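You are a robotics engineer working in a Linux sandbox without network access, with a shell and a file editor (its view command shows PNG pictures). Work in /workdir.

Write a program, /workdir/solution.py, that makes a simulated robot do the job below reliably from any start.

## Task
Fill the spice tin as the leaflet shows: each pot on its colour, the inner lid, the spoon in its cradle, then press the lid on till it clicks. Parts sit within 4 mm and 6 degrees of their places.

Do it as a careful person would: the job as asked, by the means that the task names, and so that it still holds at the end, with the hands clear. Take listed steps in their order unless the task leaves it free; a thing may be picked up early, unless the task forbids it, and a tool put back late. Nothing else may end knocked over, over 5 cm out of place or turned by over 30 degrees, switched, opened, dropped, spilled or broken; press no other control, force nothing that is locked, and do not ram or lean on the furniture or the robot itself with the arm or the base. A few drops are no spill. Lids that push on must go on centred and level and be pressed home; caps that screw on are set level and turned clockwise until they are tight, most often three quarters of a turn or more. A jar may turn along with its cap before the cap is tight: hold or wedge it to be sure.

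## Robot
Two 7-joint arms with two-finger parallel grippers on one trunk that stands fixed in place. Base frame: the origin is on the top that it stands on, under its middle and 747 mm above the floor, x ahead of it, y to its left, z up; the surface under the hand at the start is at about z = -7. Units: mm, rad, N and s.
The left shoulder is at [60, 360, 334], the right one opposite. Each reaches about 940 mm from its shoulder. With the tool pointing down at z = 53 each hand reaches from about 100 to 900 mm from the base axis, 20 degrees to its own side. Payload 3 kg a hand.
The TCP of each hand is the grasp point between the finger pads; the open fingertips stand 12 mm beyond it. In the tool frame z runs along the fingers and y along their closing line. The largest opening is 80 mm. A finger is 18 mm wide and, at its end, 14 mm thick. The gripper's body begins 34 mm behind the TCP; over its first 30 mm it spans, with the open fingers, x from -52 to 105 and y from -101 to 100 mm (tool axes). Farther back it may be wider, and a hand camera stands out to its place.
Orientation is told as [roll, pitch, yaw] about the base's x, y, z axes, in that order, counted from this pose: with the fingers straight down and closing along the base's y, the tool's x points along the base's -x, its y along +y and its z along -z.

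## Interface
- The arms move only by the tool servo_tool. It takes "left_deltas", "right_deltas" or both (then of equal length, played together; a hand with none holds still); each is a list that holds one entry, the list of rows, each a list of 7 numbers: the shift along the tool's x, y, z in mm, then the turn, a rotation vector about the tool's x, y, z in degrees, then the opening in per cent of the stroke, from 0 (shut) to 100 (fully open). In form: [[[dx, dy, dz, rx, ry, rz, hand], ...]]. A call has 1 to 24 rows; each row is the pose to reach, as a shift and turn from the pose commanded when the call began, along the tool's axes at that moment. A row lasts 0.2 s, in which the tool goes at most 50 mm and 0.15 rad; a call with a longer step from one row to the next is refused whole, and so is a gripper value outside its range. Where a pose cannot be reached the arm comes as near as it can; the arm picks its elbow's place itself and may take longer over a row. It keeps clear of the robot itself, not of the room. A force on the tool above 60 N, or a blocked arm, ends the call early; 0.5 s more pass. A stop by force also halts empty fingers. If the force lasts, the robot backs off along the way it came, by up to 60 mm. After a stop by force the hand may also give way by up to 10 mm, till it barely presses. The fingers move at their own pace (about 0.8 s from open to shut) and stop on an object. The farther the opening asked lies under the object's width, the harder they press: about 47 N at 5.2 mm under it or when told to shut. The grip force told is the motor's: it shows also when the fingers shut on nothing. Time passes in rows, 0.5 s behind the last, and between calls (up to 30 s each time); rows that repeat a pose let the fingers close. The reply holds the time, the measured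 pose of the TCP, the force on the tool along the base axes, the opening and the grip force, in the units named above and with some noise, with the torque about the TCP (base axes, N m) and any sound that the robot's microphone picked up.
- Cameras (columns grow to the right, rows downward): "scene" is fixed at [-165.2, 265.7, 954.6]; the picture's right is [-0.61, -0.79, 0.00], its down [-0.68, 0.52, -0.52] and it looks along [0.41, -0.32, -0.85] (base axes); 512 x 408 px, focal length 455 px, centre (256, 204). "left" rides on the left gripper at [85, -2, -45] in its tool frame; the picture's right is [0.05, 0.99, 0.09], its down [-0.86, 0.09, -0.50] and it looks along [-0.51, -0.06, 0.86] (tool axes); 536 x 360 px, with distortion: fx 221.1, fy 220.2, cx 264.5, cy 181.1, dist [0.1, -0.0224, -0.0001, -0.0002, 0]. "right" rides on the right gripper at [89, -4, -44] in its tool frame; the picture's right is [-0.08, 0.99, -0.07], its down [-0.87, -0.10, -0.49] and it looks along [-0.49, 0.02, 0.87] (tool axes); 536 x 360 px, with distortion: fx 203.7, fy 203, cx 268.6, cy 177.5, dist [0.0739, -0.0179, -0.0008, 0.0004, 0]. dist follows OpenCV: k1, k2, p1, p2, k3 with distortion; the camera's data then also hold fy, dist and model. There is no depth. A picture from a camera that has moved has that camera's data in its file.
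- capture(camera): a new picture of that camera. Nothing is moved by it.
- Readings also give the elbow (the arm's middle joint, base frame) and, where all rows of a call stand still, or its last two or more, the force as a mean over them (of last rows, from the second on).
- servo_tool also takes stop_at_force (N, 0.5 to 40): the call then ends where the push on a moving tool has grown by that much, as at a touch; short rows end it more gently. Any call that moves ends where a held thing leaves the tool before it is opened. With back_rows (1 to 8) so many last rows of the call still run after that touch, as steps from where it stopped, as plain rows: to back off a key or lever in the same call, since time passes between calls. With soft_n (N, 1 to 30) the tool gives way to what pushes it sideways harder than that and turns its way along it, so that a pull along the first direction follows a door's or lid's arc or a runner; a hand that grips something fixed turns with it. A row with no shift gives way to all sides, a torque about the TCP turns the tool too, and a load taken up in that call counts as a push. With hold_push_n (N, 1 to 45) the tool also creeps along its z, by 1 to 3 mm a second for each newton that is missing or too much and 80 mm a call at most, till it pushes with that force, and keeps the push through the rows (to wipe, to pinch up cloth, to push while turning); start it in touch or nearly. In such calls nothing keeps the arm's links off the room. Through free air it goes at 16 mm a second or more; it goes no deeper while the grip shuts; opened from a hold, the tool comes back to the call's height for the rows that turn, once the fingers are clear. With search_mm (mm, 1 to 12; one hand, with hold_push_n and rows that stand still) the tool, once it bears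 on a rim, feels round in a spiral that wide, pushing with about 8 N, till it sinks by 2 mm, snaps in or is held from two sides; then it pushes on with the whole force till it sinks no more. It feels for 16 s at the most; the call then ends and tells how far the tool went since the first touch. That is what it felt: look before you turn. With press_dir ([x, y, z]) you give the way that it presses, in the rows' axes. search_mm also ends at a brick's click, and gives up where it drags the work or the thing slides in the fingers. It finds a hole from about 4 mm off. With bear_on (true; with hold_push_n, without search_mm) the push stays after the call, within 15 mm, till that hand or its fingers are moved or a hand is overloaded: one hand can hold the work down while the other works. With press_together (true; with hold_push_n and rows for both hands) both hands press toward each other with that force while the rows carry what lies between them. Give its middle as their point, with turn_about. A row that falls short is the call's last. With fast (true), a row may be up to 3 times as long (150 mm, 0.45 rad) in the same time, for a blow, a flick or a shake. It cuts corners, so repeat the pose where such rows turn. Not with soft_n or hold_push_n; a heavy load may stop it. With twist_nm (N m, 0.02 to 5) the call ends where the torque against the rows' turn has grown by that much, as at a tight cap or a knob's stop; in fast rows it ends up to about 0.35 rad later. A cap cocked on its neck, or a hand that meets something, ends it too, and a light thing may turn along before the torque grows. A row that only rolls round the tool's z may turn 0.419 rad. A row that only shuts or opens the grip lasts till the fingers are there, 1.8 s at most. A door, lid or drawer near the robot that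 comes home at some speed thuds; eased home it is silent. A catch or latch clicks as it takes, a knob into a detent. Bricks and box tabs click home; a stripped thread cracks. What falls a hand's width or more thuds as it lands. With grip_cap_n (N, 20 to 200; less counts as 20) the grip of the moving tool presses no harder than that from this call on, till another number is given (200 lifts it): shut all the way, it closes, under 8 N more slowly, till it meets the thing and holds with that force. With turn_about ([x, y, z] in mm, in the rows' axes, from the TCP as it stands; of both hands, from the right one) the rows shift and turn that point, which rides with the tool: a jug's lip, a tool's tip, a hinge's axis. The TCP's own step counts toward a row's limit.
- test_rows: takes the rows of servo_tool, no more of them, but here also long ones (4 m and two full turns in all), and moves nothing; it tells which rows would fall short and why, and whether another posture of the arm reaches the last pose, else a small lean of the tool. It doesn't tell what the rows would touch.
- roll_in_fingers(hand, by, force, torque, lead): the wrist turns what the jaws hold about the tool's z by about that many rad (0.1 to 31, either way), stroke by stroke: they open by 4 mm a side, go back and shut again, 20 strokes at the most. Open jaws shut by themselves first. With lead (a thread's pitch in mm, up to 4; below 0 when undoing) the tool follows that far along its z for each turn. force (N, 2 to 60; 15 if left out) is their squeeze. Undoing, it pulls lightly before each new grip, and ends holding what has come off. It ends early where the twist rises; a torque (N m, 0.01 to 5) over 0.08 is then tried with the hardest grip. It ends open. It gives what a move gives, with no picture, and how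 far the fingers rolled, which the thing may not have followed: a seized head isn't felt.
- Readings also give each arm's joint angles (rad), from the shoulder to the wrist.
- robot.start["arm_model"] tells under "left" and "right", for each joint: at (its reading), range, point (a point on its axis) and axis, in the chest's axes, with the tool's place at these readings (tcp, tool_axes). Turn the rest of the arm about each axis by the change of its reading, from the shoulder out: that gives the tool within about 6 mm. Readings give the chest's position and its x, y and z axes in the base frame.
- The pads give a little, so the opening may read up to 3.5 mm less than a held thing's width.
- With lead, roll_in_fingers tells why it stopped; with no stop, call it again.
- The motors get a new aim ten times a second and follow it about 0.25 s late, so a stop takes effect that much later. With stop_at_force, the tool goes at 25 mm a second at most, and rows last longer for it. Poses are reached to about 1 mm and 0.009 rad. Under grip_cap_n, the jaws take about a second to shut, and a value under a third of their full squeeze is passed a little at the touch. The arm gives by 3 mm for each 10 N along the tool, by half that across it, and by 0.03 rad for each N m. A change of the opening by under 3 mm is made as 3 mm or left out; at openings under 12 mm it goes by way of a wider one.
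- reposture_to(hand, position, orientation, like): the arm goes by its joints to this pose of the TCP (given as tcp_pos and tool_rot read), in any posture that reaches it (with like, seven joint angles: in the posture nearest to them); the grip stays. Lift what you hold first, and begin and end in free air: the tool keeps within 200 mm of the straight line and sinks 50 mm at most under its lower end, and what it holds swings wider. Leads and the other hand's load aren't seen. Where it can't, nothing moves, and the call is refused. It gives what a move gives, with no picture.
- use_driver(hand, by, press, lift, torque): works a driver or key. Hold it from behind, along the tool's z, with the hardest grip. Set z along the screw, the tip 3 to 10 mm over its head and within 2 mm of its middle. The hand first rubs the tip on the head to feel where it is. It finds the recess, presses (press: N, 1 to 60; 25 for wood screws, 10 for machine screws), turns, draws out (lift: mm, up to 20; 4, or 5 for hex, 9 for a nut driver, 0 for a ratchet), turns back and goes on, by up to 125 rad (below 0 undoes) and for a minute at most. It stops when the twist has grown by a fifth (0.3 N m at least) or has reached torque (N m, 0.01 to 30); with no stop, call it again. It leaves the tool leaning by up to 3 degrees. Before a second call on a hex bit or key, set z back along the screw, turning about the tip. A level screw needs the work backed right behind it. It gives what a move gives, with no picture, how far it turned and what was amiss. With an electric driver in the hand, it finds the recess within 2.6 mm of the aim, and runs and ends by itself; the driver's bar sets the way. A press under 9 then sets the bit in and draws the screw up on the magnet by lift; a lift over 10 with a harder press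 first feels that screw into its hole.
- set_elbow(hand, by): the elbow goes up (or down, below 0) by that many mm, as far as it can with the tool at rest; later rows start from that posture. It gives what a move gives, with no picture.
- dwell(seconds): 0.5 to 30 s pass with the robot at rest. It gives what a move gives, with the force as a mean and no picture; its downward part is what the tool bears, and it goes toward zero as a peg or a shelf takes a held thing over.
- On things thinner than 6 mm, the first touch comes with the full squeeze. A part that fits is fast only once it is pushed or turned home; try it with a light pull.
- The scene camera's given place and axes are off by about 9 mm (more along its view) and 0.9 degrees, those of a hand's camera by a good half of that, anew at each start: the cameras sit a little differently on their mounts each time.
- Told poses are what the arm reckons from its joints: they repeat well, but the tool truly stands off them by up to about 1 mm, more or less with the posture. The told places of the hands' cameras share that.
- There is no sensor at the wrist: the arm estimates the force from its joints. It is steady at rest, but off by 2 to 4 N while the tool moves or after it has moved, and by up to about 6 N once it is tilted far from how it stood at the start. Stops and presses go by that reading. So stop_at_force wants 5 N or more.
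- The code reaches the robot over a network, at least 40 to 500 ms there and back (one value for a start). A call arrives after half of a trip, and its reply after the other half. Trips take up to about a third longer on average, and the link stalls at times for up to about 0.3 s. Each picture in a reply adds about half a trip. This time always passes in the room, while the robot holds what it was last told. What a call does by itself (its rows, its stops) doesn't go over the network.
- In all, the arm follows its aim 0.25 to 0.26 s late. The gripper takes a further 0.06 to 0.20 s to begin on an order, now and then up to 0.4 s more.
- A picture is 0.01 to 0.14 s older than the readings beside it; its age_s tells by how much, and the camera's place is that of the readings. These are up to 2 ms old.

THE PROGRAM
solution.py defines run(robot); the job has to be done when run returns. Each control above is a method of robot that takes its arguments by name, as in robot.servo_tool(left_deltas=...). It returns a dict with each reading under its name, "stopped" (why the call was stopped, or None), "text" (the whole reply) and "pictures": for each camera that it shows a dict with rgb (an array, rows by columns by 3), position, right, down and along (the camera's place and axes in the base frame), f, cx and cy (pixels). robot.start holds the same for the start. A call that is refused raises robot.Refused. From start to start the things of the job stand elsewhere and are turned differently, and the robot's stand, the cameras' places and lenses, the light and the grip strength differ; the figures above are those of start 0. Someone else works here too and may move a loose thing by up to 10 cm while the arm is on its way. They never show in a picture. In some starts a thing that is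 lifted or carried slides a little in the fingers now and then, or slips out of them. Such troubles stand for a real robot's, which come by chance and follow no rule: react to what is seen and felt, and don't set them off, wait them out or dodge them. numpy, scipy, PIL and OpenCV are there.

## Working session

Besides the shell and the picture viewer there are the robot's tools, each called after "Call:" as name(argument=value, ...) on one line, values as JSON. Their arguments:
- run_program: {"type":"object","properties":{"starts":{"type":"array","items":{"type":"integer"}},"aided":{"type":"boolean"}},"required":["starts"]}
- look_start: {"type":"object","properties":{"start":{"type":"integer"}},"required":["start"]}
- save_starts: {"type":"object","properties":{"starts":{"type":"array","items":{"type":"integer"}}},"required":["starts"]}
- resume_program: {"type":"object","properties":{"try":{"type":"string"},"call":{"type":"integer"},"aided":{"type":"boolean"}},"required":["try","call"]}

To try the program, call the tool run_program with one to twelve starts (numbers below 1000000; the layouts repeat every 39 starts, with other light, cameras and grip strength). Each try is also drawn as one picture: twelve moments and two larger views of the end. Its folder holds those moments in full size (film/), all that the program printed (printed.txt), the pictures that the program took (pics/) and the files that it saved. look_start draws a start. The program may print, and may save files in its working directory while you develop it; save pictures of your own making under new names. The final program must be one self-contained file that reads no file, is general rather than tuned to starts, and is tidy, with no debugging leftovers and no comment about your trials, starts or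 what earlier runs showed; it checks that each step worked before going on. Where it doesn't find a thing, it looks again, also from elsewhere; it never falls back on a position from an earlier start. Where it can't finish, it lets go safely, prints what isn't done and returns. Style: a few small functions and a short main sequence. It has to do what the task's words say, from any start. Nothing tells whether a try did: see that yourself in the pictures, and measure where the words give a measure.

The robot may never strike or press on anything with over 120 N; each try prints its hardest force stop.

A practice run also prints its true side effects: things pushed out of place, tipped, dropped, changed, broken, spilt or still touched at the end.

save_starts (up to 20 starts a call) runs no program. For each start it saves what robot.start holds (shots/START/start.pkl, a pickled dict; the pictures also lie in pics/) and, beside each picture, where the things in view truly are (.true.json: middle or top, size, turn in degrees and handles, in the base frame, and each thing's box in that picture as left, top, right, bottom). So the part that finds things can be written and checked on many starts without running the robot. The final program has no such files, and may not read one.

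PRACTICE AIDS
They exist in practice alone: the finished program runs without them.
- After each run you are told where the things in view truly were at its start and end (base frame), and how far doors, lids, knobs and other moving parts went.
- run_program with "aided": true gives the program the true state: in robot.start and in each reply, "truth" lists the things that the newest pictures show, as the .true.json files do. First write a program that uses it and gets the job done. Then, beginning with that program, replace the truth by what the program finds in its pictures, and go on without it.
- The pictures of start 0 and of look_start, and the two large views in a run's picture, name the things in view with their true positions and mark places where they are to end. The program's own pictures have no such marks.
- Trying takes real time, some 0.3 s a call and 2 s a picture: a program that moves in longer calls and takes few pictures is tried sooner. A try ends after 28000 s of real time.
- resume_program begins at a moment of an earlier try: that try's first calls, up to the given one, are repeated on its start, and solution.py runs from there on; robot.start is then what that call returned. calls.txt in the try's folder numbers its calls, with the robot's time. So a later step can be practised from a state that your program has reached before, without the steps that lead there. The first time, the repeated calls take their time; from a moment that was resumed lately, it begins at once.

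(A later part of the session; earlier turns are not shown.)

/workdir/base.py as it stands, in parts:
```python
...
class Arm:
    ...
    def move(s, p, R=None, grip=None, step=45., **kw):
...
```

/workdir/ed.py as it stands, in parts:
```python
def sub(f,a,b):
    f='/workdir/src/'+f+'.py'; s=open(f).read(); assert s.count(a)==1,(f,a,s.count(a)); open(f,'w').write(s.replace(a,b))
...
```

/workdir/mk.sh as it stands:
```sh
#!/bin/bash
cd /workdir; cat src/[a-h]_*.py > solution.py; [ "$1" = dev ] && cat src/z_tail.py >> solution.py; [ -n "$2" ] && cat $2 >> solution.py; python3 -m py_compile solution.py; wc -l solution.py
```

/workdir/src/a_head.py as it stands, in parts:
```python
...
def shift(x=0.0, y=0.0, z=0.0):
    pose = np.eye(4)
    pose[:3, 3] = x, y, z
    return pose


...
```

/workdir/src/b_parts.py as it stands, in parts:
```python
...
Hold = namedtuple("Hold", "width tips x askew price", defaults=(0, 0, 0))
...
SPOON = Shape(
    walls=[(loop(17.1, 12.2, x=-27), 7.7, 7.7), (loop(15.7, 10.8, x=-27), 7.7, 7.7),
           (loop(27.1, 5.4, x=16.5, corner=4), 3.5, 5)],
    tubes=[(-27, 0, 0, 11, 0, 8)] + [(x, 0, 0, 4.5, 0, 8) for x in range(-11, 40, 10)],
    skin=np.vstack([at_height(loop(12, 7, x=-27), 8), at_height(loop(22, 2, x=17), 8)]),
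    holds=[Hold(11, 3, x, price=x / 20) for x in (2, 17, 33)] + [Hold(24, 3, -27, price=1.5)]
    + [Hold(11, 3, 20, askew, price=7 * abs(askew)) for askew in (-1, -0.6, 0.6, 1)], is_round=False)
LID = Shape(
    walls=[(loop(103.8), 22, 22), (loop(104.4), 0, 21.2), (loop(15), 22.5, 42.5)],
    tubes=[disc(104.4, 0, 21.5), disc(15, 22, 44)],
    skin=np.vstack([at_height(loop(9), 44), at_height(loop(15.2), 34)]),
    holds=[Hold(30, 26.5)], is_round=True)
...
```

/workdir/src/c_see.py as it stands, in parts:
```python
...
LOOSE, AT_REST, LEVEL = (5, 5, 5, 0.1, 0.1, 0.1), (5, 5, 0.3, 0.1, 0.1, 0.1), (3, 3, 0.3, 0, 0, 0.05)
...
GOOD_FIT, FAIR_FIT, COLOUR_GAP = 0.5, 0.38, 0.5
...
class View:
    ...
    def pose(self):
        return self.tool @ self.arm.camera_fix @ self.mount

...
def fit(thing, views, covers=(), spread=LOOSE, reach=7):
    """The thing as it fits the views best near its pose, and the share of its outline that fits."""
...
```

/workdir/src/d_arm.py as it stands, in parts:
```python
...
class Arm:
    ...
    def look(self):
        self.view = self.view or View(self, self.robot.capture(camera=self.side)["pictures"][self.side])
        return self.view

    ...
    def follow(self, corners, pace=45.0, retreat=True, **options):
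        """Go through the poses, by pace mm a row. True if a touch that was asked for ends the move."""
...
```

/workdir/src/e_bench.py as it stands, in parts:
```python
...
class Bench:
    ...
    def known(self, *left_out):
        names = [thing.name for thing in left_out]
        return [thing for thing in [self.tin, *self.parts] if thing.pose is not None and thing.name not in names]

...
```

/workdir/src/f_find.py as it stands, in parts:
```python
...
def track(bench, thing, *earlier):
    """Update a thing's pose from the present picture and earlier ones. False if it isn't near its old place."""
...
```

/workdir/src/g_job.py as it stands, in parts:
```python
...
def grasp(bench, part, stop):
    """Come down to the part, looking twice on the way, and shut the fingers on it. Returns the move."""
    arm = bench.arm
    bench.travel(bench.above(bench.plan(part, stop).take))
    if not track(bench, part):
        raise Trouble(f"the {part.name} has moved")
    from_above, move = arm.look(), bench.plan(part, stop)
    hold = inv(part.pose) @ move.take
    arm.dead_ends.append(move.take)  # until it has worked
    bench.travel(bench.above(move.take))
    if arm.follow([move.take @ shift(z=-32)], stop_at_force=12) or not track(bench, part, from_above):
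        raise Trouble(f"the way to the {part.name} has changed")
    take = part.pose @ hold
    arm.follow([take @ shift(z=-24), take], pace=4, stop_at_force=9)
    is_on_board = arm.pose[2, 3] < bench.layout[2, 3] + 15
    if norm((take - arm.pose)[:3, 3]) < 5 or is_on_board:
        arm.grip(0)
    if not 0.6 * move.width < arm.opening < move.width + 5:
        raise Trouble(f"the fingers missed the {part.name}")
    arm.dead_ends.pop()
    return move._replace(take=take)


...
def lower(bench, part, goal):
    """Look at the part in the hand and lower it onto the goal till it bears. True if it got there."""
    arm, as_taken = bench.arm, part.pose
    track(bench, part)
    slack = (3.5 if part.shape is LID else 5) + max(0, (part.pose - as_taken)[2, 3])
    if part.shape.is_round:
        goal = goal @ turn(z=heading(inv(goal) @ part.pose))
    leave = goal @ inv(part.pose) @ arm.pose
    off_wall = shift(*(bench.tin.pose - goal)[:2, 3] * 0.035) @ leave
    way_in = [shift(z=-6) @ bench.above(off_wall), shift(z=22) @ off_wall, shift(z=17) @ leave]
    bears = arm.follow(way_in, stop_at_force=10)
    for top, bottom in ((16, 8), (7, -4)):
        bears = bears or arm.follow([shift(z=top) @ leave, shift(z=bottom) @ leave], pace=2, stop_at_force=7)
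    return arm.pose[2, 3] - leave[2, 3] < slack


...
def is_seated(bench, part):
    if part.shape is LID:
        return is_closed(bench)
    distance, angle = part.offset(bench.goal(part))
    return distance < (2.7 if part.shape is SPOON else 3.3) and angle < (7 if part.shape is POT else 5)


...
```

```bash
cd /workdir && cat src/d_arm.py src/e_bench.py
```

```text
# ---------------------------------------------------------------- moving

class Trouble(Exception):
    """A step did not work out."""


def hand_points(opening, tip):
    """Points on the hand (tool frame), with the fingers counted as far out as tip."""
    finger = np.vstack([lattice(np.linspace(-9, 9, 5), np.linspace(0, 14, 4), [tip]),
                        *(lattice((-9, 9), [y], [z]) for y, z in ((15, -5), (20, -13), (25, -21), (26, -30)))])
    fingers = [(finger + (0, opening / 2, 0)) * (1, side, 1) for side in (-1, 1)]
    body = [lattice((-20, 20), range(-98, 99, 7), [-34]), lattice((-32, 32), range(-100, 101, 20), (-52, -85))]
    camera = [lattice(range(62, 123, 12), (-22, 0, 22), [-38]), lattice((-52, 120), (-20, 20), (-55, -80))]
    wrist = [at_height(loop(46)[::6], z) for z in (-115, -150, -200, -260)]
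    return np.vstack(fingers + body + camera + wrist)


class Arm:
    """One arm with its hand and camera."""

    def __init__(self, robot, side):
        self.robot, self.side, self.sign = robot, side, 1 if side == "left" else -1
        self.shoulder = np.add(robot.start["chest position"], robot.start["arm_model"][side]["point"][0])
        self.camera_fix, self.white = np.eye(4), np.ones(3)
        self.width, self.load, self.clicked, self.dead_ends = 80.0, None, False, []
        self.read(robot.start)

    def read(self, reply):
        pose = shift(*reply[self.side + "_tcp_pos"])
        pose[:3, :3] = Rotation.from_euler("xyz", reply[self.side + "_tool_rot"]).as_matrix() @ DOWN[:3, :3]
        if self.load:
            self.load.pose = pose @ inv(self.pose) @ self.load.pose
        self.pose, self.opening, self.view = pose, reply[self.side + "_opening"], None
        self.elbow = reply[self.side + "_elbow"] - self.shoulder
        self.clicked |= bool(re.search("heard:.*(click|snap)", reply["text"]))
        return reply

    def look(self):
        self.view = self.view or View(self, self.robot.capture(camera=self.side)["pictures"][self.side])
        return self.view

    def rows(self, poses):
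        steps = inv(self.pose) @ np.array(poses)
        turns = Rotation.from_matrix(steps[:, :3, :3]).as_rotvec(degrees=True)
        for last, this in zip(turns, turns[1:]):  # count on past half a turn
            this -= 360 * unit(this) * (norm(this - last) > 180)
        return {self.side + "_deltas": [np.c_[steps[:, :3, 3], turns, [self.width / 0.8] * len(steps)].tolist()]}

    def reaches(self, poses):
        """How many of the poses the arm could go through in turn."""
        try:
            short = re.search(r"fall short: row (\d+)", self.robot.test_rows(**self.rows(poses))["text"])
        except self.robot.Refused:
            return 0
        return int(short[1]) - 1 if short else len(poses)

    def follow(self, corners, pace=45.0, retreat=True, **options):
        """Go through the poses, by pace mm a row. True if a touch that was asked for ends the move."""
        path = [self.pose]
        for corner in corners:
            last, step = path[-1], inv(path[-1]) @ corner
            spin = Rotation.from_matrix(step[:3, :3]).as_rotvec()
            count = int(max(norm(step[:3, 3]) / pace, norm(spin) / 0.13)) + 1
            path += [last @ shift(*step[:3, 3] * k) @ turn(*spin * k) for k in np.arange(1, count + 1) / count]
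        for k in range(1, len(path), 24):
            reply = self.read(self.robot.servo_tool(**self.rows(path[k:k + 24]), **options))
            if reply["stopped"] and "as was asked" in reply["text"]:
                return True
            if "blocked" in reply["text"] and retreat:
                self.follow([path[k - 1]], retreat=False)
            if reply["stopped"] or "out of reach" in reply["text"]:
                raise Trouble(f"the {self.side} arm stopped: {reply['stopped'] or 'out of reach'}")
        return False

    def rise(self, height, pace=45.0):
        """Go up to that height, aslant if the way straight up is barred."""
        lift, aside = height - self.pose[2, 3], (-160, -80, -30, 0, 30, 80, 160)
        if lift > 3:
            tops = [shift(*way) @ self.pose for way in sorted(lattice(aside, aside, [lift]), key=norm)]
            self.follow([next((top for top in tops if self.reaches([top])), tops[0])], pace)

    def grip(self, width):
        self.width = width
        self.read(self.robot.servo_tool(**self.rows([self.pose] * 3)))

    def polar(self, pose):
        """A pose as bearing, radius, height, two leans and the roll, seen from the shoulder."""
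        x, y, _ = pose[:3, 3] - self.shoulder
        local = turn(z=-np.arctan2(y, x)) @ pose @ DOWN
        roll = wrap(heading(local) + self.sign * np.pi / 4) - self.sign * np.pi / 4
        lean = Rotation.from_matrix((local @ turn(z=-roll))[:3, :3]).as_rotvec()
        return np.array([np.arctan2(y, x), np.hypot(x, y), pose[2, 3], lean[0], lean[1], roll])

    def unpolar(self, bearing, radius, z, lean_x, lean_y, roll):
        place = shift(*self.shoulder[:2]) @ turn(z=bearing) @ shift(radius, 0, z)
        return place @ turn(lean_x, lean_y) @ turn(z=roll) @ DOWN

    def route(self, start, end, berth=320):
        """Poses along the straight way, bent so that it gives the shoulder a berth."""
        first, last = self.polar(start), self.polar(end)
        share, sweep = np.arange(1, 7) / 6, (last[0] - first[0]) / np.pi
        way = first + np.outer(share, last - first)
        chord = np.sinc(sweep) / sum(k * np.sinc(k * sweep) / r for k, r in ((1 - share, first[1]), (share, last[1])))
        swerve = 400 * np.minimum(share, 1 - share) * min(1, 3 * abs(sweep) + abs(last[5] - first[5]) / 2)
        way[:, 1] = np.maximum(chord, np.minimum(way[:, 1] + swerve, berth))
        return [self.unpolar(*row) for row in way]

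    def strain(self, poses):
        """How awkward the poses are for the arm; infinite where they are out of its reach."""
        axes = np.swapaxes(poses[..., :3, :3], -1, -2)
        flange = poses[..., :3, 3] - 207 * axes[..., 2, :] - self.shoulder
        outward = unit(np.einsum("...ij,...j", axes[..., :2, :2], flange[..., :2]))
        wrist = flange - 88 * np.einsum("...i,...ij", outward, axes[..., :2, :])
        reach, from_other_arm = norm(wrist, axis=-1), np.hypot(wrist[..., 0], wrist[..., 1] + 2 * self.shoulder[1])
        roll = np.abs(wrap(np.arctan2(-outward[..., 1], -outward[..., 0]) + self.sign * np.pi / 4))
        cost = ((reach - np.clip(reach, 260, 650)) / 25) ** 2 + (215 / reach) ** 20
        cost += (roll / 2) ** 4 + (230 / from_other_arm) ** 12
        return np.where((reach > 188) & (reach < 708) & (roll < 2.75) & (from_other_arm > 185), cost, np.inf)

    def is_splayed(self):
        """Whether the elbow has swung far out to one side."""
        x, y = unit((self.pose @ shift(z=-207))[:2, 3] - self.shoulder[:2])
        return abs(self.elbow @ (-y, x, 0)) > 160

    def reposture(self, pose, twist=0.0):
        """Go by the joints, elbow up, with the shoulder twisted against the upper arm by that much."""
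        bearing, *_, roll = self.polar(pose)
        try:
            reply = self.read(self.robot.reposture_to(
                hand=self.side, position=pose[:3, 3].tolist(),
                orientation=Rotation.from_matrix((pose @ DOWN)[:3, :3]).as_euler("xyz").tolist(),
                like=[twist - self.sign * bearing, 0, -twist, 2.3, 0, 0.85, self.sign * roll]))
        except self.robot.Refused as refusal:
            raise Trouble(f"the {self.side} arm finds no way: {refusal}") from refusal
        if reply["stopped"]:
            raise Trouble(f"the {self.side} arm stopped: {reply['stopped']}")


# ---------------------------------------------------------------- the workplace

AREA = (60, -780), (660, 900)
# Where the left camera looks to cover the table: x, y, distance, yaw, pitch. The right one mirrors it.
INNER_SIGHTS = [(350, 290, 400, 0, 0.4), (310, 170, 340, 0, 0.7), (340, 60, 380, -0.9, 0.4)]
OUTER_SIGHTS = [(360, 380, 400, 0.9, 0.4), (340, 550, 400, 0, 0.5), (340, 660, 380, 1.2, 0.3)]
CAMERA, GAZE = shift(87, 0, -45), np.array([-0.5, 0, 0.87])  # roughly, in the tool frame
HIGH = 320  # a hand at this height passes over the leaflet
UPRIGHT = 510  # at this reach the upper arm stands upright, so that the shoulder can be twisted freely
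LEANS = np.radians([-55, -43, -36, -28, -20, -10, 0, 10, 20, 26, 32, 38, 45, 57, 70])
# Grips on a toppled pot: place along its axis, width, depth of the fingertips past the axis, the tool's two leans.
RESCUES = ([(46.5, 15.5, depth, 0, lean) for depth in (5, -1) for lean in (-90, -70, -45, 45, 60, 75, 90)]
           + [(z, 55, depth, 0, lean) for z, depth in ((18, 8), (9, 0), (18, -4), (27, -4), (18, -12), (27, -12))
              for lean in (-150, -120, -90, -60, *range(45, 170, 15))]
           + [(width / 2, width, depth, lean, 0) for width, depth in ((36, -12), (53, 4)) for lean in (-90, 90)])
Move = namedtuple("Move", "cost take leave opening width")
TRUNK = Thing("trunk", pose=np.eye(4), shape=TIN._replace(tubes=[disc(75, -60, 290)] + [
    (60, y, 0, radius, -60, top) for y in (-360, 360) for radius, top in ((104, 130), (86, 600))]))


def viewpoint(target, distance, yaw, pitch):
    """The tool pose from which the hand's camera faces the target."""
    return shift(*target) @ turn(z=yaw) @ turn(y=pitch) @ DOWN @ inv(CAMERA) @ shift(*-distance * GAZE)


def grips(part):
    """Ways to hold a part: the tool's poses in its frame before and after the fingers shut, openings and prices.

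    There is a row for each kind of grip and a column for each yaw. Fingers that come down askew
    turn the part into line as they shut.
    """
    scale = part.scale
    kinds = [(shift(scale * x, 0, scale * tips + 12 * np.cos(lean) + 8 * np.sin(abs(lean))), askew,
              turn(y=lean) @ DOWN, scale * width, 15 + 38 * askew ** 2, price)
             for width, tips, x, askew, price in part.shape.holds for lean in LEANS]
    if part.is_toppled:
        kinds = [(shift(z=scale * z), 0, turn(*np.radians(leans)) @ DOWN @ shift(z=depth - 12), scale * width, 9,
                  0.7 * (12 - depth) * np.sin(np.radians(norm(leans)))) for z, width, depth, *leans in RESCUES]
    yaws = np.array([turn(z=yaw) for yaw in around(2 if part.shape is SPOON else 24)])
    rows = [(place @ yaws @ turn(z=askew) @ tool, place @ yaws @ tool, width + play, width, price)
            for place, askew, tool, width, play, price in kinds]
    return map(np.array, zip(*rows))


class Bench:
    """The two arms, of which one works while the other stands aside, and what is known of the things."""

    def __init__(self, robot):
        self.arms = [Arm(robot, "left"), Arm(robot, "right")]
        self.arm, self.aside = self.arms[0], {}
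        self.tin = self.layout = self.wells = None
        self.parts, self.seated = [], []
        self.taken_at = self.swung_to = None
        self.slants = itertools.cycle((1.0, -1.5, -2.4, 1.6, -0.8))

    def known(self, *left_out):
        names = [thing.name for thing in left_out]
        return [thing for thing in [self.tin, *self.parts] if thing.pose is not None and thing.name not in names]

    def base(self, part):
        """The thing that has the part's seat: the inner lid for the spoon, else the tin."""
        return self.parts[-3] if part.shape is SPOON else self.tin

    def goal(self, part, stop=None):
        """Where the part is to go: to its seat, unless there is a stopover."""
        base = self.base(part)
        seat = shift(*base.middle[:2], self.tin.pose[2, 3]) @ turn(z=heading(base.pose))
        return seat @ shift(*base.scale * part.seat[:3, 3]) if stop is None else stop

    def is_over_tin(self, pose):
        return pose is not None and norm((pose - self.tin.pose)[:2, 3]) < self.tin.radius

    def is_covered(self):
        return self.is_over_tin(self.parts[-1].pose)

    @property
    def clearance(self):
        """The height of a hand from which a held part passes over the tin."""
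        return self.layout[2, 3] + 130 * self.tin.scale + 12

    def above(self, poses):
        lifted = np.array(poses)
        lifted[..., 2, 3] = np.maximum(poses[..., 2, 3], self.clearance)
        return lifted

    def crowding(self, poses, hand, things, least_gap=2):
        """How near the hand comes to anything at these poses; infinite where it would touch."""
        points = hand @ np.swapaxes(poses[..., :3, :3], -1, -2) + poses[..., None, :3, 3]
        beside, behind, up = np.moveaxis(apply(inv(self.layout), points), -1, 0)
        leaflet = 205 + 0.45 * up - behind
        gap = np.min([up + BOARD, 830 - np.abs(beside), np.maximum(leaflet, 4 + leaflet / 30)]
                     + [thing.distance(points) for thing in things + [TRUNK]], axis=(0, -1))
        return np.where(gap > least_gap, 30 / (np.abs(gap - least_gap) + 1), np.inf)

    def costs(self, arm, part, pose, holds, openings):
        """The cost of each of these grips on the part at that pose."""
        tools, there = pose @ holds, part.at(pose)
        costs = arm.strain(np.linspace(tools, self.above(tools), 3)).max(axis=0)
        costs += 12 * (1 + np.minimum(holds[..., 2, 2], tools[..., 2, 2]))  # leaning
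        for gap in (apart(tools, tried) for tried in arm.dead_ends):
            costs += np.where(gap < 0.01, np.inf, 20 * np.exp(-(gap / 35) ** 2))
        costs[tools[..., 2, 2] > -0.48] = np.inf
        near = [thing for thing in self.known(part) if thing.distance(there.middle) < 280]
        tip, least_gap = (12, 0) if part.is_toppled else (6, 2)
        for opening, (back, weight) in itertools.product(set(openings), ((0, 0.8), (18, 0.2), (40, 0.2))):
            chosen, hand = np.isfinite(costs) & (openings == opening)[:, None], hand_points(opening, tip) - (0, 0, back)
            costs[chosen] += weight * self.crowding(tools[chosen], hand, near + [there], least_gap)
        return costs

    def best_move(self, arm, part, stop):
        """The cheapest move that brings a part to its goal."""
        goal, (takes, leaves, openings, widths, prices) = self.goal(part, stop), grips(part)
        total = (self.costs(arm, part, part.pose, takes, openings)[:, :, None]
                 + self.costs(arm, part, goal, leaves, openings)[:, None] + prices[:, None, None])
        total[np.any(takes != leaves, axis=(1, 2, 3))] += np.inf if stop is None else 4
        if part.shape.is_round:
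            total += 0.3 * np.abs(wrap(around(24) + heading(goal) - around(24)[:, None] - heading(part.pose)))
        else:
            total += np.where(np.eye(takes.shape[1]), 0, np.inf)
        row, i, j = np.unravel_index(np.argmin(total), total.shape)
        return Move(total[row, i, j], part.pose @ takes[row, i], goal @ leaves[row, j], openings[row], widths[row])

    def plan(self, part, stop):
        """The best move that the working arm can really make, if need be from another posture."""
        arm = self.arm
        for _ in range(16):
            move = self.best_move(arm, part, stop)
            if move.cost == np.inf:
                break
            arm.width = move.opening
            over, play = self.above(move.take), [shift(x, y, -3) @ move.leave for x, y in lattice((-3, 3), (-3, 3))]
            there = [*arm.route(arm.pose, over), move.take, over]
            onward = arm.route(over, self.above(move.leave)) + play
            reached = 0 if arm in self.aside else arm.reaches(there + onward)
            if reached == len(there + onward):
                return move
            if not self.swing(move.take):
                arm.dead_ends.append(move.take if reached < len(there) else move.leave)
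        raise Trouble(f"the {arm.side} arm can't move the {part.name}")

    def swing(self, pose):
        """Bring the arm into its natural posture, high above a pose. False if it already stands about so."""
        arm = self.arm
        bearing, radius, *_, roll = arm.polar(pose)
        target = arm.unpolar(bearing, np.clip(radius, 380, 480), HIGH, 0, 0, roll)
        if arm.pose is self.swung_to and apart(target, arm.pose) < 80:
            return False
        arm.rise(HIGH)
        arm.reposture(target)
        self.aside.pop(arm, None)
        self.swung_to = arm.pose
        return True

    def travel(self, *poses):
        """Bring the working hand to the first of these poses above the things to which it finds a way."""
        arm = self.arm
        for pose, afresh in itertools.product(poses, (False, True)):
            is_far = norm((pose - arm.pose)[:2, 3]) > 100
            if afresh or arm in self.aside or (is_far and arm.is_splayed() and not arm.load):
                self.swing(pose)
            for route in (arm.route(arm.pose, pose, berth) for berth in (320, 400)):
                if arm.reaches(route) == len(route):
                    arm.follow(route, pace=25 if arm.load else 45)
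                    return
        raise Trouble(f"the {arm.side} arm finds no way")

    def room(self, arm):
        """How far a hand may go to its side. There may be a wall beyond the work and the robot's own width."""
        return 320 if self.layout is None else np.clip(arm.sign * self.layout[1, 3] + 670, 320, 780)

    def use(self, arm):
        """Work with this arm. The other stands aside, its upper arm upright and its slim side toward the work."""
        for other in self.arms:
            if other is not arm and self.aside.get(other, 0) < self.room(other) - 20:
                bearing = np.arcsin((other.sign * self.room(other) - other.shoulder[1]) / UPRIGHT)
                toward = -other.sign * 0.6 if self.layout is None else other.polar(self.layout @ DOWN)[0]
                other.rise(HIGH)
                other.reposture(other.unpolar(bearing, UPRIGHT, HIGH, 0, 0, 0), other.sign * (bearing - toward))
                self.aside[other] = self.room(other)
        self.arm = arm

    def look_at(self, target, slant=0.0, distance=270, pitch=0.25, earlier=()):
        """A picture of the target from about that angle beside the line from the shoulder, unlike earlier ones."""
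        arm, tries = self.arm, lattice(around(24) - np.pi, (-0.4, -0.15, 0.1, 0.35, 0.6, 0.85))
        bearing = arm.polar(shift(*target) @ DOWN)[0]
        poses = np.array([self.above(viewpoint(target, distance, bearing + yaw, lean)) for yaw, lean in tries])
        cost = arm.strain(poses) + self.crowding(poses, hand_points(80, 12), [])
        cost += (tries - (slant, pitch)) ** 2 @ (3, 8)
        for view in earlier:
            parallax = norm(unit((poses @ CAMERA)[:, :3, 3] - target) - unit(view.pose[:3, 3] - target), axis=1)
            cost += 8 * np.exp(-(parallax / 0.25) ** 2)
        self.travel(*poses[np.argsort(cost)[:np.isfinite(cost).sum()][:40:8]])
        return arm.look()

    def survey(self, arm, sights):
        """Pictures of the table from those sights for which the arm has room."""
        views = []
        self.use(arm)
        for x, y, distance, yaw, pitch in sights:
            if y < self.room(arm):
                arm.rise(HIGH - 80)
                self.travel(viewpoint((x, arm.sign * y, 0), distance, arm.sign * yaw, pitch))
                views.append(arm.look())
        return views
```

```bash
cd /workdir && cat src/f_find.py; cat ed.py
```

```text
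# ---------------------------------------------------------------- finding

# The merit of a find that ends a search, and the least that counts near the old place and in a last, wide search.
SURE_FIND, NEAR_FIND, WIDE_FIND = 0.45, 0.27, 0.18


def find_tin(bench, views):
    """Find the tin in a survey, then measure it and true up the cameras from close by."""
    guesses = [Thing("tin", TIN, scale, shift(z=6) @ turn(z=yaw))
               for scale, yaw in lattice((0.93, 1.0, 1.07), around(24)[:4])]
    fits = [fit(rough, views, spread=(8, 8, 8, 0, 0, 0.1), reach=14)
            for rough in itertools.islice(hunt(guesses, views, tiling(AREA)), 9)]
    if not fits:
        return False
    tin, _ = measure_tin(max(fits, key=lambda pair: pair[1])[0], views)
    bench.tin, _ = read_wells(tin, views)
    bench.layout = bench.tin.pose
    for arm in bench.arms[::-1]:
        views += bench.survey(arm, OUTER_SIGHTS)
        views += [bench.look_at(tin.middle, arm.sign * slant, 220) for slant in (0.4, -0.8, -2.0)]
    tin, score = measure_tin(tin, views)
    bench.tin, bench.wells = read_wells(tin, views)
    bench.layout = bench.tin.pose
    return score > GOOD_FIT


def find_everything(bench):
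    """Survey the table for the tin and the parts. A part that isn't found is sought anew when its turn comes."""
    for _ in range(3):
        views = []
        for arm in bench.arms:
            views += bench.survey(arm, INNER_SIGHTS)
            centre_camera(arm, views[-len(INNER_SIGHTS):])
        if find_tin(bench, views):
            break
    else:
        raise Trouble("the tin is nowhere to be seen")
    kinds = [[(name + " pot", POT, POT_COLOURS[name], seat) for name, seat in bench.wells.items()],
             [("inner lid", INNER_LID, POT_COLOURS["black"], shift(z=LEDGE))],
             [("spoon", SPOON, BRASS, CRADLE)], [("lid", LID, WALNUT, shift(z=LID_SEAT))]]
    for kind in kinds:
        group = [Thing(name, shape, bench.tin.scale, None, colour, seat) for name, shape, colour, seat in kind]
        guesses = restings(group[0], bench.layout[2, 3] + np.array([2, -BOARD]))
        for part, (_, pose) in search(group, guesses, views, tiling(AREA), bench.known()).items():
            update(bench, part, pose)
        bench.parts += group


def model_of(bench, thing, contents):
    """What to match to the pictures for this thing (the tin with those contents), and what may hide it."""
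    if thing is bench.tin:
        return joined(thing, contents), bench.known(thing, *contents)
    return thing, bench.known(thing)


def update(bench, thing, pose):
    """Note a new pose. The tin takes its contents along; a level part stands at one of a few heights."""
    if thing is bench.tin:
        for part in bench.seated:
            part.pose = pose @ inv(thing.pose) @ part.pose
    elif thing is not bench.arm.load and pose[2, 2] > 0.9995:
        levels, limit = [-BOARD, 0, thing.scale * SPOON_REST * (thing.shape is SPOON)], 4.5
        if bench.is_over_tin(pose):
            levels, limit = [thing.scale * thing.seat[2, 3]], 2
        change = min(bench.layout[2, 3] - pose[2, 3] + np.array(levels), key=abs)
        pose = shift(z=change * (abs(change) < limit)) @ pose
    thing.pose = pose


def track(bench, thing, *earlier):
    """Update a thing's pose from the present picture and earlier ones. False if it isn't near its old place."""
    view, is_tin, is_held = bench.arm.look(), thing is bench.tin, thing is bench.arm.load
    model, covers = model_of(bench, thing, [part for part in bench.seated if part.shape is POT])
    seen, score = refit(model, [view, *earlier], covers, ON_TABLE if is_tin else IN_HAND if is_held else AT_REST)
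    least = FAIR_FIT if is_tin or norm(seen.middle - model.middle) < 4 else GOOD_FIT
    if score < least or not (is_held or mismatch(seen, thing.colour, [view], covers) < 1.3 * COLOUR_GAP):
        return False
    update(bench, thing, seen.pose)
    return True


def whereabouts(bench, model, views, area, covers):
    """Guesses at how a lost thing may rest, likeliest first, and the tiles on which to try them."""
    board, tiles = bench.layout[2, 3], tiling(area)
    if model.seat is None:
        yield [model.at(shift(z=board) @ turn(z=heading(model.pose) + yaw)) for yaw in (-0.3, 0, 0.3)], tiles
        return
    for levels in ((-BOARD, 2, 10), [RIM - 6]):
        yield restings(model, board + np.array(levels)), tiles
    ways = [((-8, LEDGE), [0.2]), ([-4], (0.4, 0.65))]
    if model.shape is POT:
        tiles = tiles_in_colour(model.at(shift(z=board + 8)), views, area, covers)
        ways = [((-BOARD, 3, 40), [1.57]), ((-BOARD, 3), [2.43]), ((-8, 8, 24, 40), (0, 0.3, 0.6, 0.9, 1.25, 1.9))]
    for levels, tilts in ways:
        yield restings(model, board + np.array(levels), tilts), tiles


def seek(bench, thing, views, area, least_merit):
    """Search an area for a thing that has been moved or has fallen."""
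    (model, covers), finds = model_of(bench, thing, bench.seated), [(0, None)]
    for guesses, tiles in whereabouts(bench, model, views, area, covers):
        finds += search([model], guesses, views, tiles, covers).values()
        merit, pose = max(finds, key=lambda pair: pair[0])
        if merit > SURE_FIND:
            break
    if merit > least_merit:
        update(bench, thing, pose)
    return merit > least_merit


def find(bench, thing, anew=False):
    """Bring a thing's pose up to date, looking ever more widely unless it is at its old place."""
    views = [bench.arm.look()]
    if thing.pose is not None:
        if not anew and track(bench, thing):
            return
        spot = np.r_[thing.middle[:2], bench.layout[2, 3] + 30]
        views.append(bench.look_at(spot, 0, 250, 0.45))
        if not anew and track(bench, thing):
            return
        for slant in itertools.islice(bench.slants, 2):
            views.append(bench.look_at(spot, bench.arm.sign * slant, 290, 0.1, views))
        if seek(bench, thing, views, (spot[:2] - 180, spot[:2] + 180), NEAR_FIND):
            return
    for arm in [] if bench.arm.load else bench.arms:
        views += bench.survey(arm, INNER_SIGHTS + OUTER_SIGHTS)
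    if not seek(bench, thing, views, AREA, WIDE_FIND):
        raise Trouble(f"the {thing.name} is nowhere to be seen")
def sub(f,a,b):
    f='/workdir/src/'+f+'.py'; s=open(f).read(); assert s.count(a)==1,(f,a,s.count(a)); open(f,'w').write(s.replace(a,b))
def func(f,name,new):
    """replace a def (top level or method) by new text"""
    import re
    f='/workdir/src/'+f+'.py'; L=open(f).read().split('\n')
    i=[k for k,l in enumerate(L) if re.match(r'\s*def '+name+r'\(',l)]; assert len(i)==1,(name,i); i=i[0]
    ind=len(L[i])-len(L[i].lstrip()); j=i+1
    while j<len(L) and (not L[j].strip() or len(L[j])-len(L[j].lstrip())>ind): j+=1
    while not L[j-1].strip(): j-=1
    if not new:
        while j<len(L) and not L[j].strip(): j+=1
    L[i:j]=new.strip('\n').split('\n') if new else []; open(f,'w').write('\n'.join(L))
```

```bash
cd /workdir && cp -r src src_bak31 && cat > tmp/e40.py <<'EOF'
from ed import *
sub('b_parts','Hold(11, 3, 20, askew, price=7 * abs(askew))','Hold(11, 3, 15, askew, price=7 * abs(askew))')
sub('g_job','''    if arm.follow([move.take @ shift(z=-32)], stop_at_force=12) or not track(bench, part, from_above):
''','''    touched = arm.follow([move.take @ shift(z=-32)], stop_at_force=12)
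    if touched or not (track(bench, part, from_above) and is_there(bench, part)):
''')
sub('f_find','''def whereabouts(''','''def is_there(bench, part):
    """Whether the present picture by itself shows the part at its noted pose."""
    return fit(part, [bench.arm.look()], bench.known(part), AT_REST, reach=3)[1] > FAIR_FIT / 2


def whereabouts(''')
sub('g_job','(3.5 if part.shape is LID else 5)','(4.3 if part.shape is LID else 5)')
sub('g_job','(2.7 if part.shape is SPOON else 3.3)','(2.5 if part.shape is SPOON else 3.3)')
EOF
PYTHONPATH=. python3 tmp/e40.py && ./mk.sh dev && cat src/z_tail.py && cat lg.py && cat tmp/fin.py
```

```text
1377 solution.py


# ======== development log
import pickle as _pk, time as _tm, traceback as _tb
np.set_printoptions(precision=1, suppress=True, linewidth=200)
_LOG = open('log.txt', 'w'); _S = dict(clock=0, truth={}, shots=[], bench=None)
def _log(*a): print('%6.1f' % _S['clock'], *a, file=_LOG, flush=True)
def _desc(t): return '%s c%s yaw%.1f tilt%.1f' % (t.name, t.middle, np.degrees(heading(t.pose)), np.degrees(np.arccos(min(1, t.pose[2, 2])))) if t.pose is not None else t.name + ' MISSING'
def _true(t):
    n = {'tin': 'steel spice tin', 'lid': 'spice tin lid', 'inner lid': 'flat inner lid', 'spoon': 'brass spice spoon'}.get(t.name, t.name.replace(' pot', ' spice pot'))
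    x = _S['truth'].get(n)
    if not x: return ''
    if t.pose is None: return 'TRUE %s tilt %s' % (x['centre'], x['tilt'])
    return 'ERR %s%s ttilt %s' % (t.middle - x['centre'], '' if t.shape.is_round else ' dyaw %.1f' % np.degrees(wrap(heading(t.pose) - np.radians(x['yaw']))), x['tilt'])
def _extra(r): return ' | '.join(l for l in r['text'].split('\n') if not l.startswith(('left_', 'right_', 'chest', 'left joints', 'right joints', 'clock')))[:230].replace('the force on the tool changed by as much as was asked; the commanded pose now lies on the row\'s line, as far along as the tool got', 'TOUCH')
class _Spy:
    def __init__(s, r): s.r = r; s.start = r.start; s.Refused = r.Refused
    def __getattr__(s, name):
        def call(**k):
            try: r = getattr(s.r, name)(**k)
            except s.Refused as e: _log('   REFUSED', name, e); raise
            _S['clock'] = r.get('clock', _S['clock'])
            side = k.get('hand') or k.get('camera') or ('left' if 'left_deltas' in k else 'right')
            if name == 'capture':
                _S['truth'].update({t['name']: t for t in r.get('truth') or []})
                b = _S['bench']; a = [a for a in b.arms if a.side == side][0]
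                d = dict(r['pictures'][side], side=side, tool=a.pose, opening=a.opening, truth=r.get('truth'), tag=_S['clock'], fix=a.camera_fix, white=a.white,
                         things={t.name: t.pose for t in [b.tin] + b.parts if t}, scale=b.tin and b.tin.scale, seated=[t.name for t in b.seated], layout=b.layout)
                d['rgb'] = cv2.imencode('.png', d['rgb'])[1]; _S['shots'].append(d)
            elif name == 'test_rows':
                if 'short' in r['text']: _log('     test', r['text'][:200])
            else:
                _log('    ', name[:5], side[0], np.array(r[side + '_tcp_pos']), 'rot', np.degrees(r[side + '_tool_rot']).round(), 'F', np.array(r[side + '_force']), 'w', r[side + '_opening'], 'q', np.array(r[side + '_joint angles']), _extra(r))
            return r
        return call
def _wrap(name, before=None, after=None):
    f = globals()[name]
    def g(*a, **k):
        if before: _log(before(*a, **k))
        t0 = _tm.process_time(); r = f(*a, **k)
        if after: _log(after(r, *a, **k), '(%.1fs)' % (_tm.process_time() - t0))
        return r
    globals()[name] = g
_fit = refit
def refit(*a, **k):
    r = _fit(*a, **k); _S['score'] = r[1]; _S['mm'] = -1; return r
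_mm = mismatch
def mismatch(*a):
    _S['mm'] = _mm(*a); return _S['mm']
_wrap('track', after=lambda r, b, t, *a, **k: '  track%s #%d %s sc%.2f mm%.2f %s %s' % (' held' * (t is b.arm.load), len(_S['shots']) - 1, 'ok' if r else 'LOST', _S['score'], _S['mm'], _desc(t), _true(t)))
_wrap('seek', after=lambda r, b, t, *a: '  SEEK #%d %s %s %s' % (len(_S['shots']) - 1, r, _desc(t), _true(t)))
_wrap('measure_tin', after=lambda r, *a: '  measure s%.3f sc%.2f %s %s' % (r[0].scale, r[1], _desc(r[0]), _true(r[0])))
_wrap('find_everything', after=lambda r, b: 'FOUND\n' + '\n'.join('         found %s %s' % (_desc(t), _true(t)) for t in [b.tin] + b.parts))
_wrap('put_in', before=lambda b, p, unsure: ('PUT ' if unsure or p.offset(b.goal(p))[0] > 3.3 else 'ok ') + p.name)
_wrap('next_step', after=lambda r, b, p: '  move %s' % r.arm.side + ('' if r.stop is None else ' STOPOVER %s %s c%.0f' % (r.part.name[:3], r.stop[:3, 3], r.cost)))
_wrap('lower', after=lambda r, b, p, g, *a: '  lower %s dz %.1f' % ('ok' if r else 'JAM', p.pose[2, 3] - g[2, 3]))
_wrap('is_seated', after=lambda r, b, p: '  seated? %s %s' % (r, np.array(p.offset(b.goal(p)))))
def _tinit(s, m): Exception.__init__(s, m); _log('TROUBLE', m)
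Trouble.__init__ = _tinit
_binit = Bench.__init__
def _bi(s, r): _binit(s, r); _S['bench'] = s
Bench.__init__ = _bi
_run = run
def run(robot):
    try: _run(_Spy(robot))
    except Exception: _log(_tb.format_exc()); print(_tb.format_exc()[-600:])
    _log('END cpu', _tm.process_time()); _pk.dump(_S['shots'], open('shots.pkl', 'wb'))
#!/usr/bin/env python3
"""compact summary of dev logs"""
import sys,re,glob,numpy as np
for d in sorted(sum((glob.glob(f'/workdir/runs/{a}*') for a in sys.argv[1:]),[])):
    print('==',d.split('/')[-1]); line=''; errs=[]; tests=0
    for l in open(d+'/log.txt'):
        w=l.split()
        if not w: continue
        if 'PUT' in l: print(line,end='\n' if len(line)>100 else ' | '); line='%s %s:'%(w[0][:-2],w[2][:3]); continue
        m=re.search(r'ERR \[([^]]*)\]',l); e=np.abs(np.array(m.group(1).split(),float)).max() if m else 0
        if ' test ' in l: tests+=1; continue
        if tests and w[1] not in('servo',): line+=' t%d'%tests; tests=0
        if ' measure ' in l: line+=' %s/%s'%(w[2],w[3])
        elif w[0]=='found':
            if e>4 or 'MISSING' in l: line+=' ['+' '.join(w[1:])+']'
        elif ' track' in l:
            m=re.search(r'track( held)? #(\d+) (\w+) sc(\S+) mm(\S+) (\w+)',l); h,n,ok,sc,mm,nm=m.groups()
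            tl=re.search(r' tilt(\S+).*ttilt (\d+)',l); dt=abs(float(tl.group(1))-float(tl.group(2))) if tl else 0
            if ok=='LOST' and (sc=='0.00' or e>15): line+=' -'
            elif ok=='LOST' or e>(3.7 if nm=='lid' else 2.4) or float(sc)<.45 or float(mm)>.5 or dt>3: line+=' {#%s %s%s %s sc%s mm%s e%.1f dt%.0f}'%(n,nm,h or '',ok,sc,mm,e,dt)
        elif 'SEEK' in l: line+=' <SEEK %s %s %s e%.0f tilt%s>'%(w[2],w[3][0],w[4],e,'/'.join(re.findall(r'tilt ?(\d+)',l)))
        elif len(w)>1 and w[1]=='move': line+=' '+(w[2][0].upper() if 'STOP' not in l else ' '.join(w[2:-1]))
        elif ' lower' in l and w[2]=='ok' and abs(float(w[4]))<1.6: pass
        elif ' lower' in l: line+=' %s%s'%('dz' if w[2]=='ok' else 'JAM',w[4])
        elif 'seated?' in l:
            v=np.array(re.search(r'\[([^]]*)\]',l).group(1).split(),float)
            x=' %s%.1f/%.1f'%('=' if w[2]=='True' else 'NOT',*v)
            if v[0]<30 and (v[0]>1.7 or v[1]>2) and not line.endswith(x): line+=x
        elif 'TROUBLE' in l and 'held thing left' in l: pass
        elif 'TROUBLE' in l or 'REFUSED' in l: line+=' !!'+' '.join(w[:1]+w[2:]).replace('the ','')[:110]+'!!'
        elif 'held thing left' in l: line+=' SLIP'
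        elif len(w)>1 and w[1]=='repos': pass
        elif 'heard' in l: line+=' ('+re.search(r'heard: [^|]*',l).group(0).strip()+')'
        elif 'END' in l: line+=' END '+w[0]+' cpu '+w[3][:4]
        elif len(w)>1 and w[1] not in('servo','FOUND','ok'): line+='\n'+l.rstrip()
    print(line)
"""true final offsets, from the newest truth of each part before it was covered"""
import sys,glob,pickle,numpy as np
np.set_printoptions(precision=1,suppress=True,linewidth=200)
W=dict(zip('purple orange yellow red green black blue'.split(),np.r_[[(0,0)],63.4*np.c_[np.cos(np.arange(6)*np.pi/3),np.sin(np.arange(6)*np.pi/3)]]))
def R(d): a=np.radians(d); return np.array([[np.cos(a),-np.sin(a)],[np.sin(a),np.cos(a)]])
for run in sorted(glob.glob('runs/%s_*'%sys.argv[1])):
    out={}
    for d in pickle.load(open(run+'/shots.pkl','rb')):
        T={t['name']:t for t in d['truth'] or []}; s=d['scale']; tin=T.get('steel spice tin')
        if not s or not tin: continue
        for c,w in W.items():
            p=T.get(c+' spice pot')
            if p: out[c[:3]]='%.1f'%np.linalg.norm(np.subtract(p['centre'],tin['centre'])[:2]-R(tin['yaw'])@w*s)+('/t%d'%p['tilt'] if p['tilt']>1 else '')
        i,p=T.get('flat inner lid'),T.get('brass spice spoon')
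        if i: out['inner']='%.1f/%.0f/t%d'%(np.linalg.norm(np.subtract(i['centre'],tin['centre'])[:2]),(i['yaw']-tin['yaw']+180)%360-180,i['tilt'])
        if i and p: out['spoon']='%s vs tin %s/%.0f/t%d'%(R(-i['yaw'])@np.subtract(p['centre'],i['centre'])[:2]-(0,-48*s),R(-tin['yaw'])@np.subtract(p['centre'],tin['centre'])[:2]-(0,-48*s),(p['yaw']-i['yaw']+180)%360-180,p['tilt'])
    print(run[9:],' '.join(v if len(k)==3 else k+' '+v for k,v in out.items()))
```

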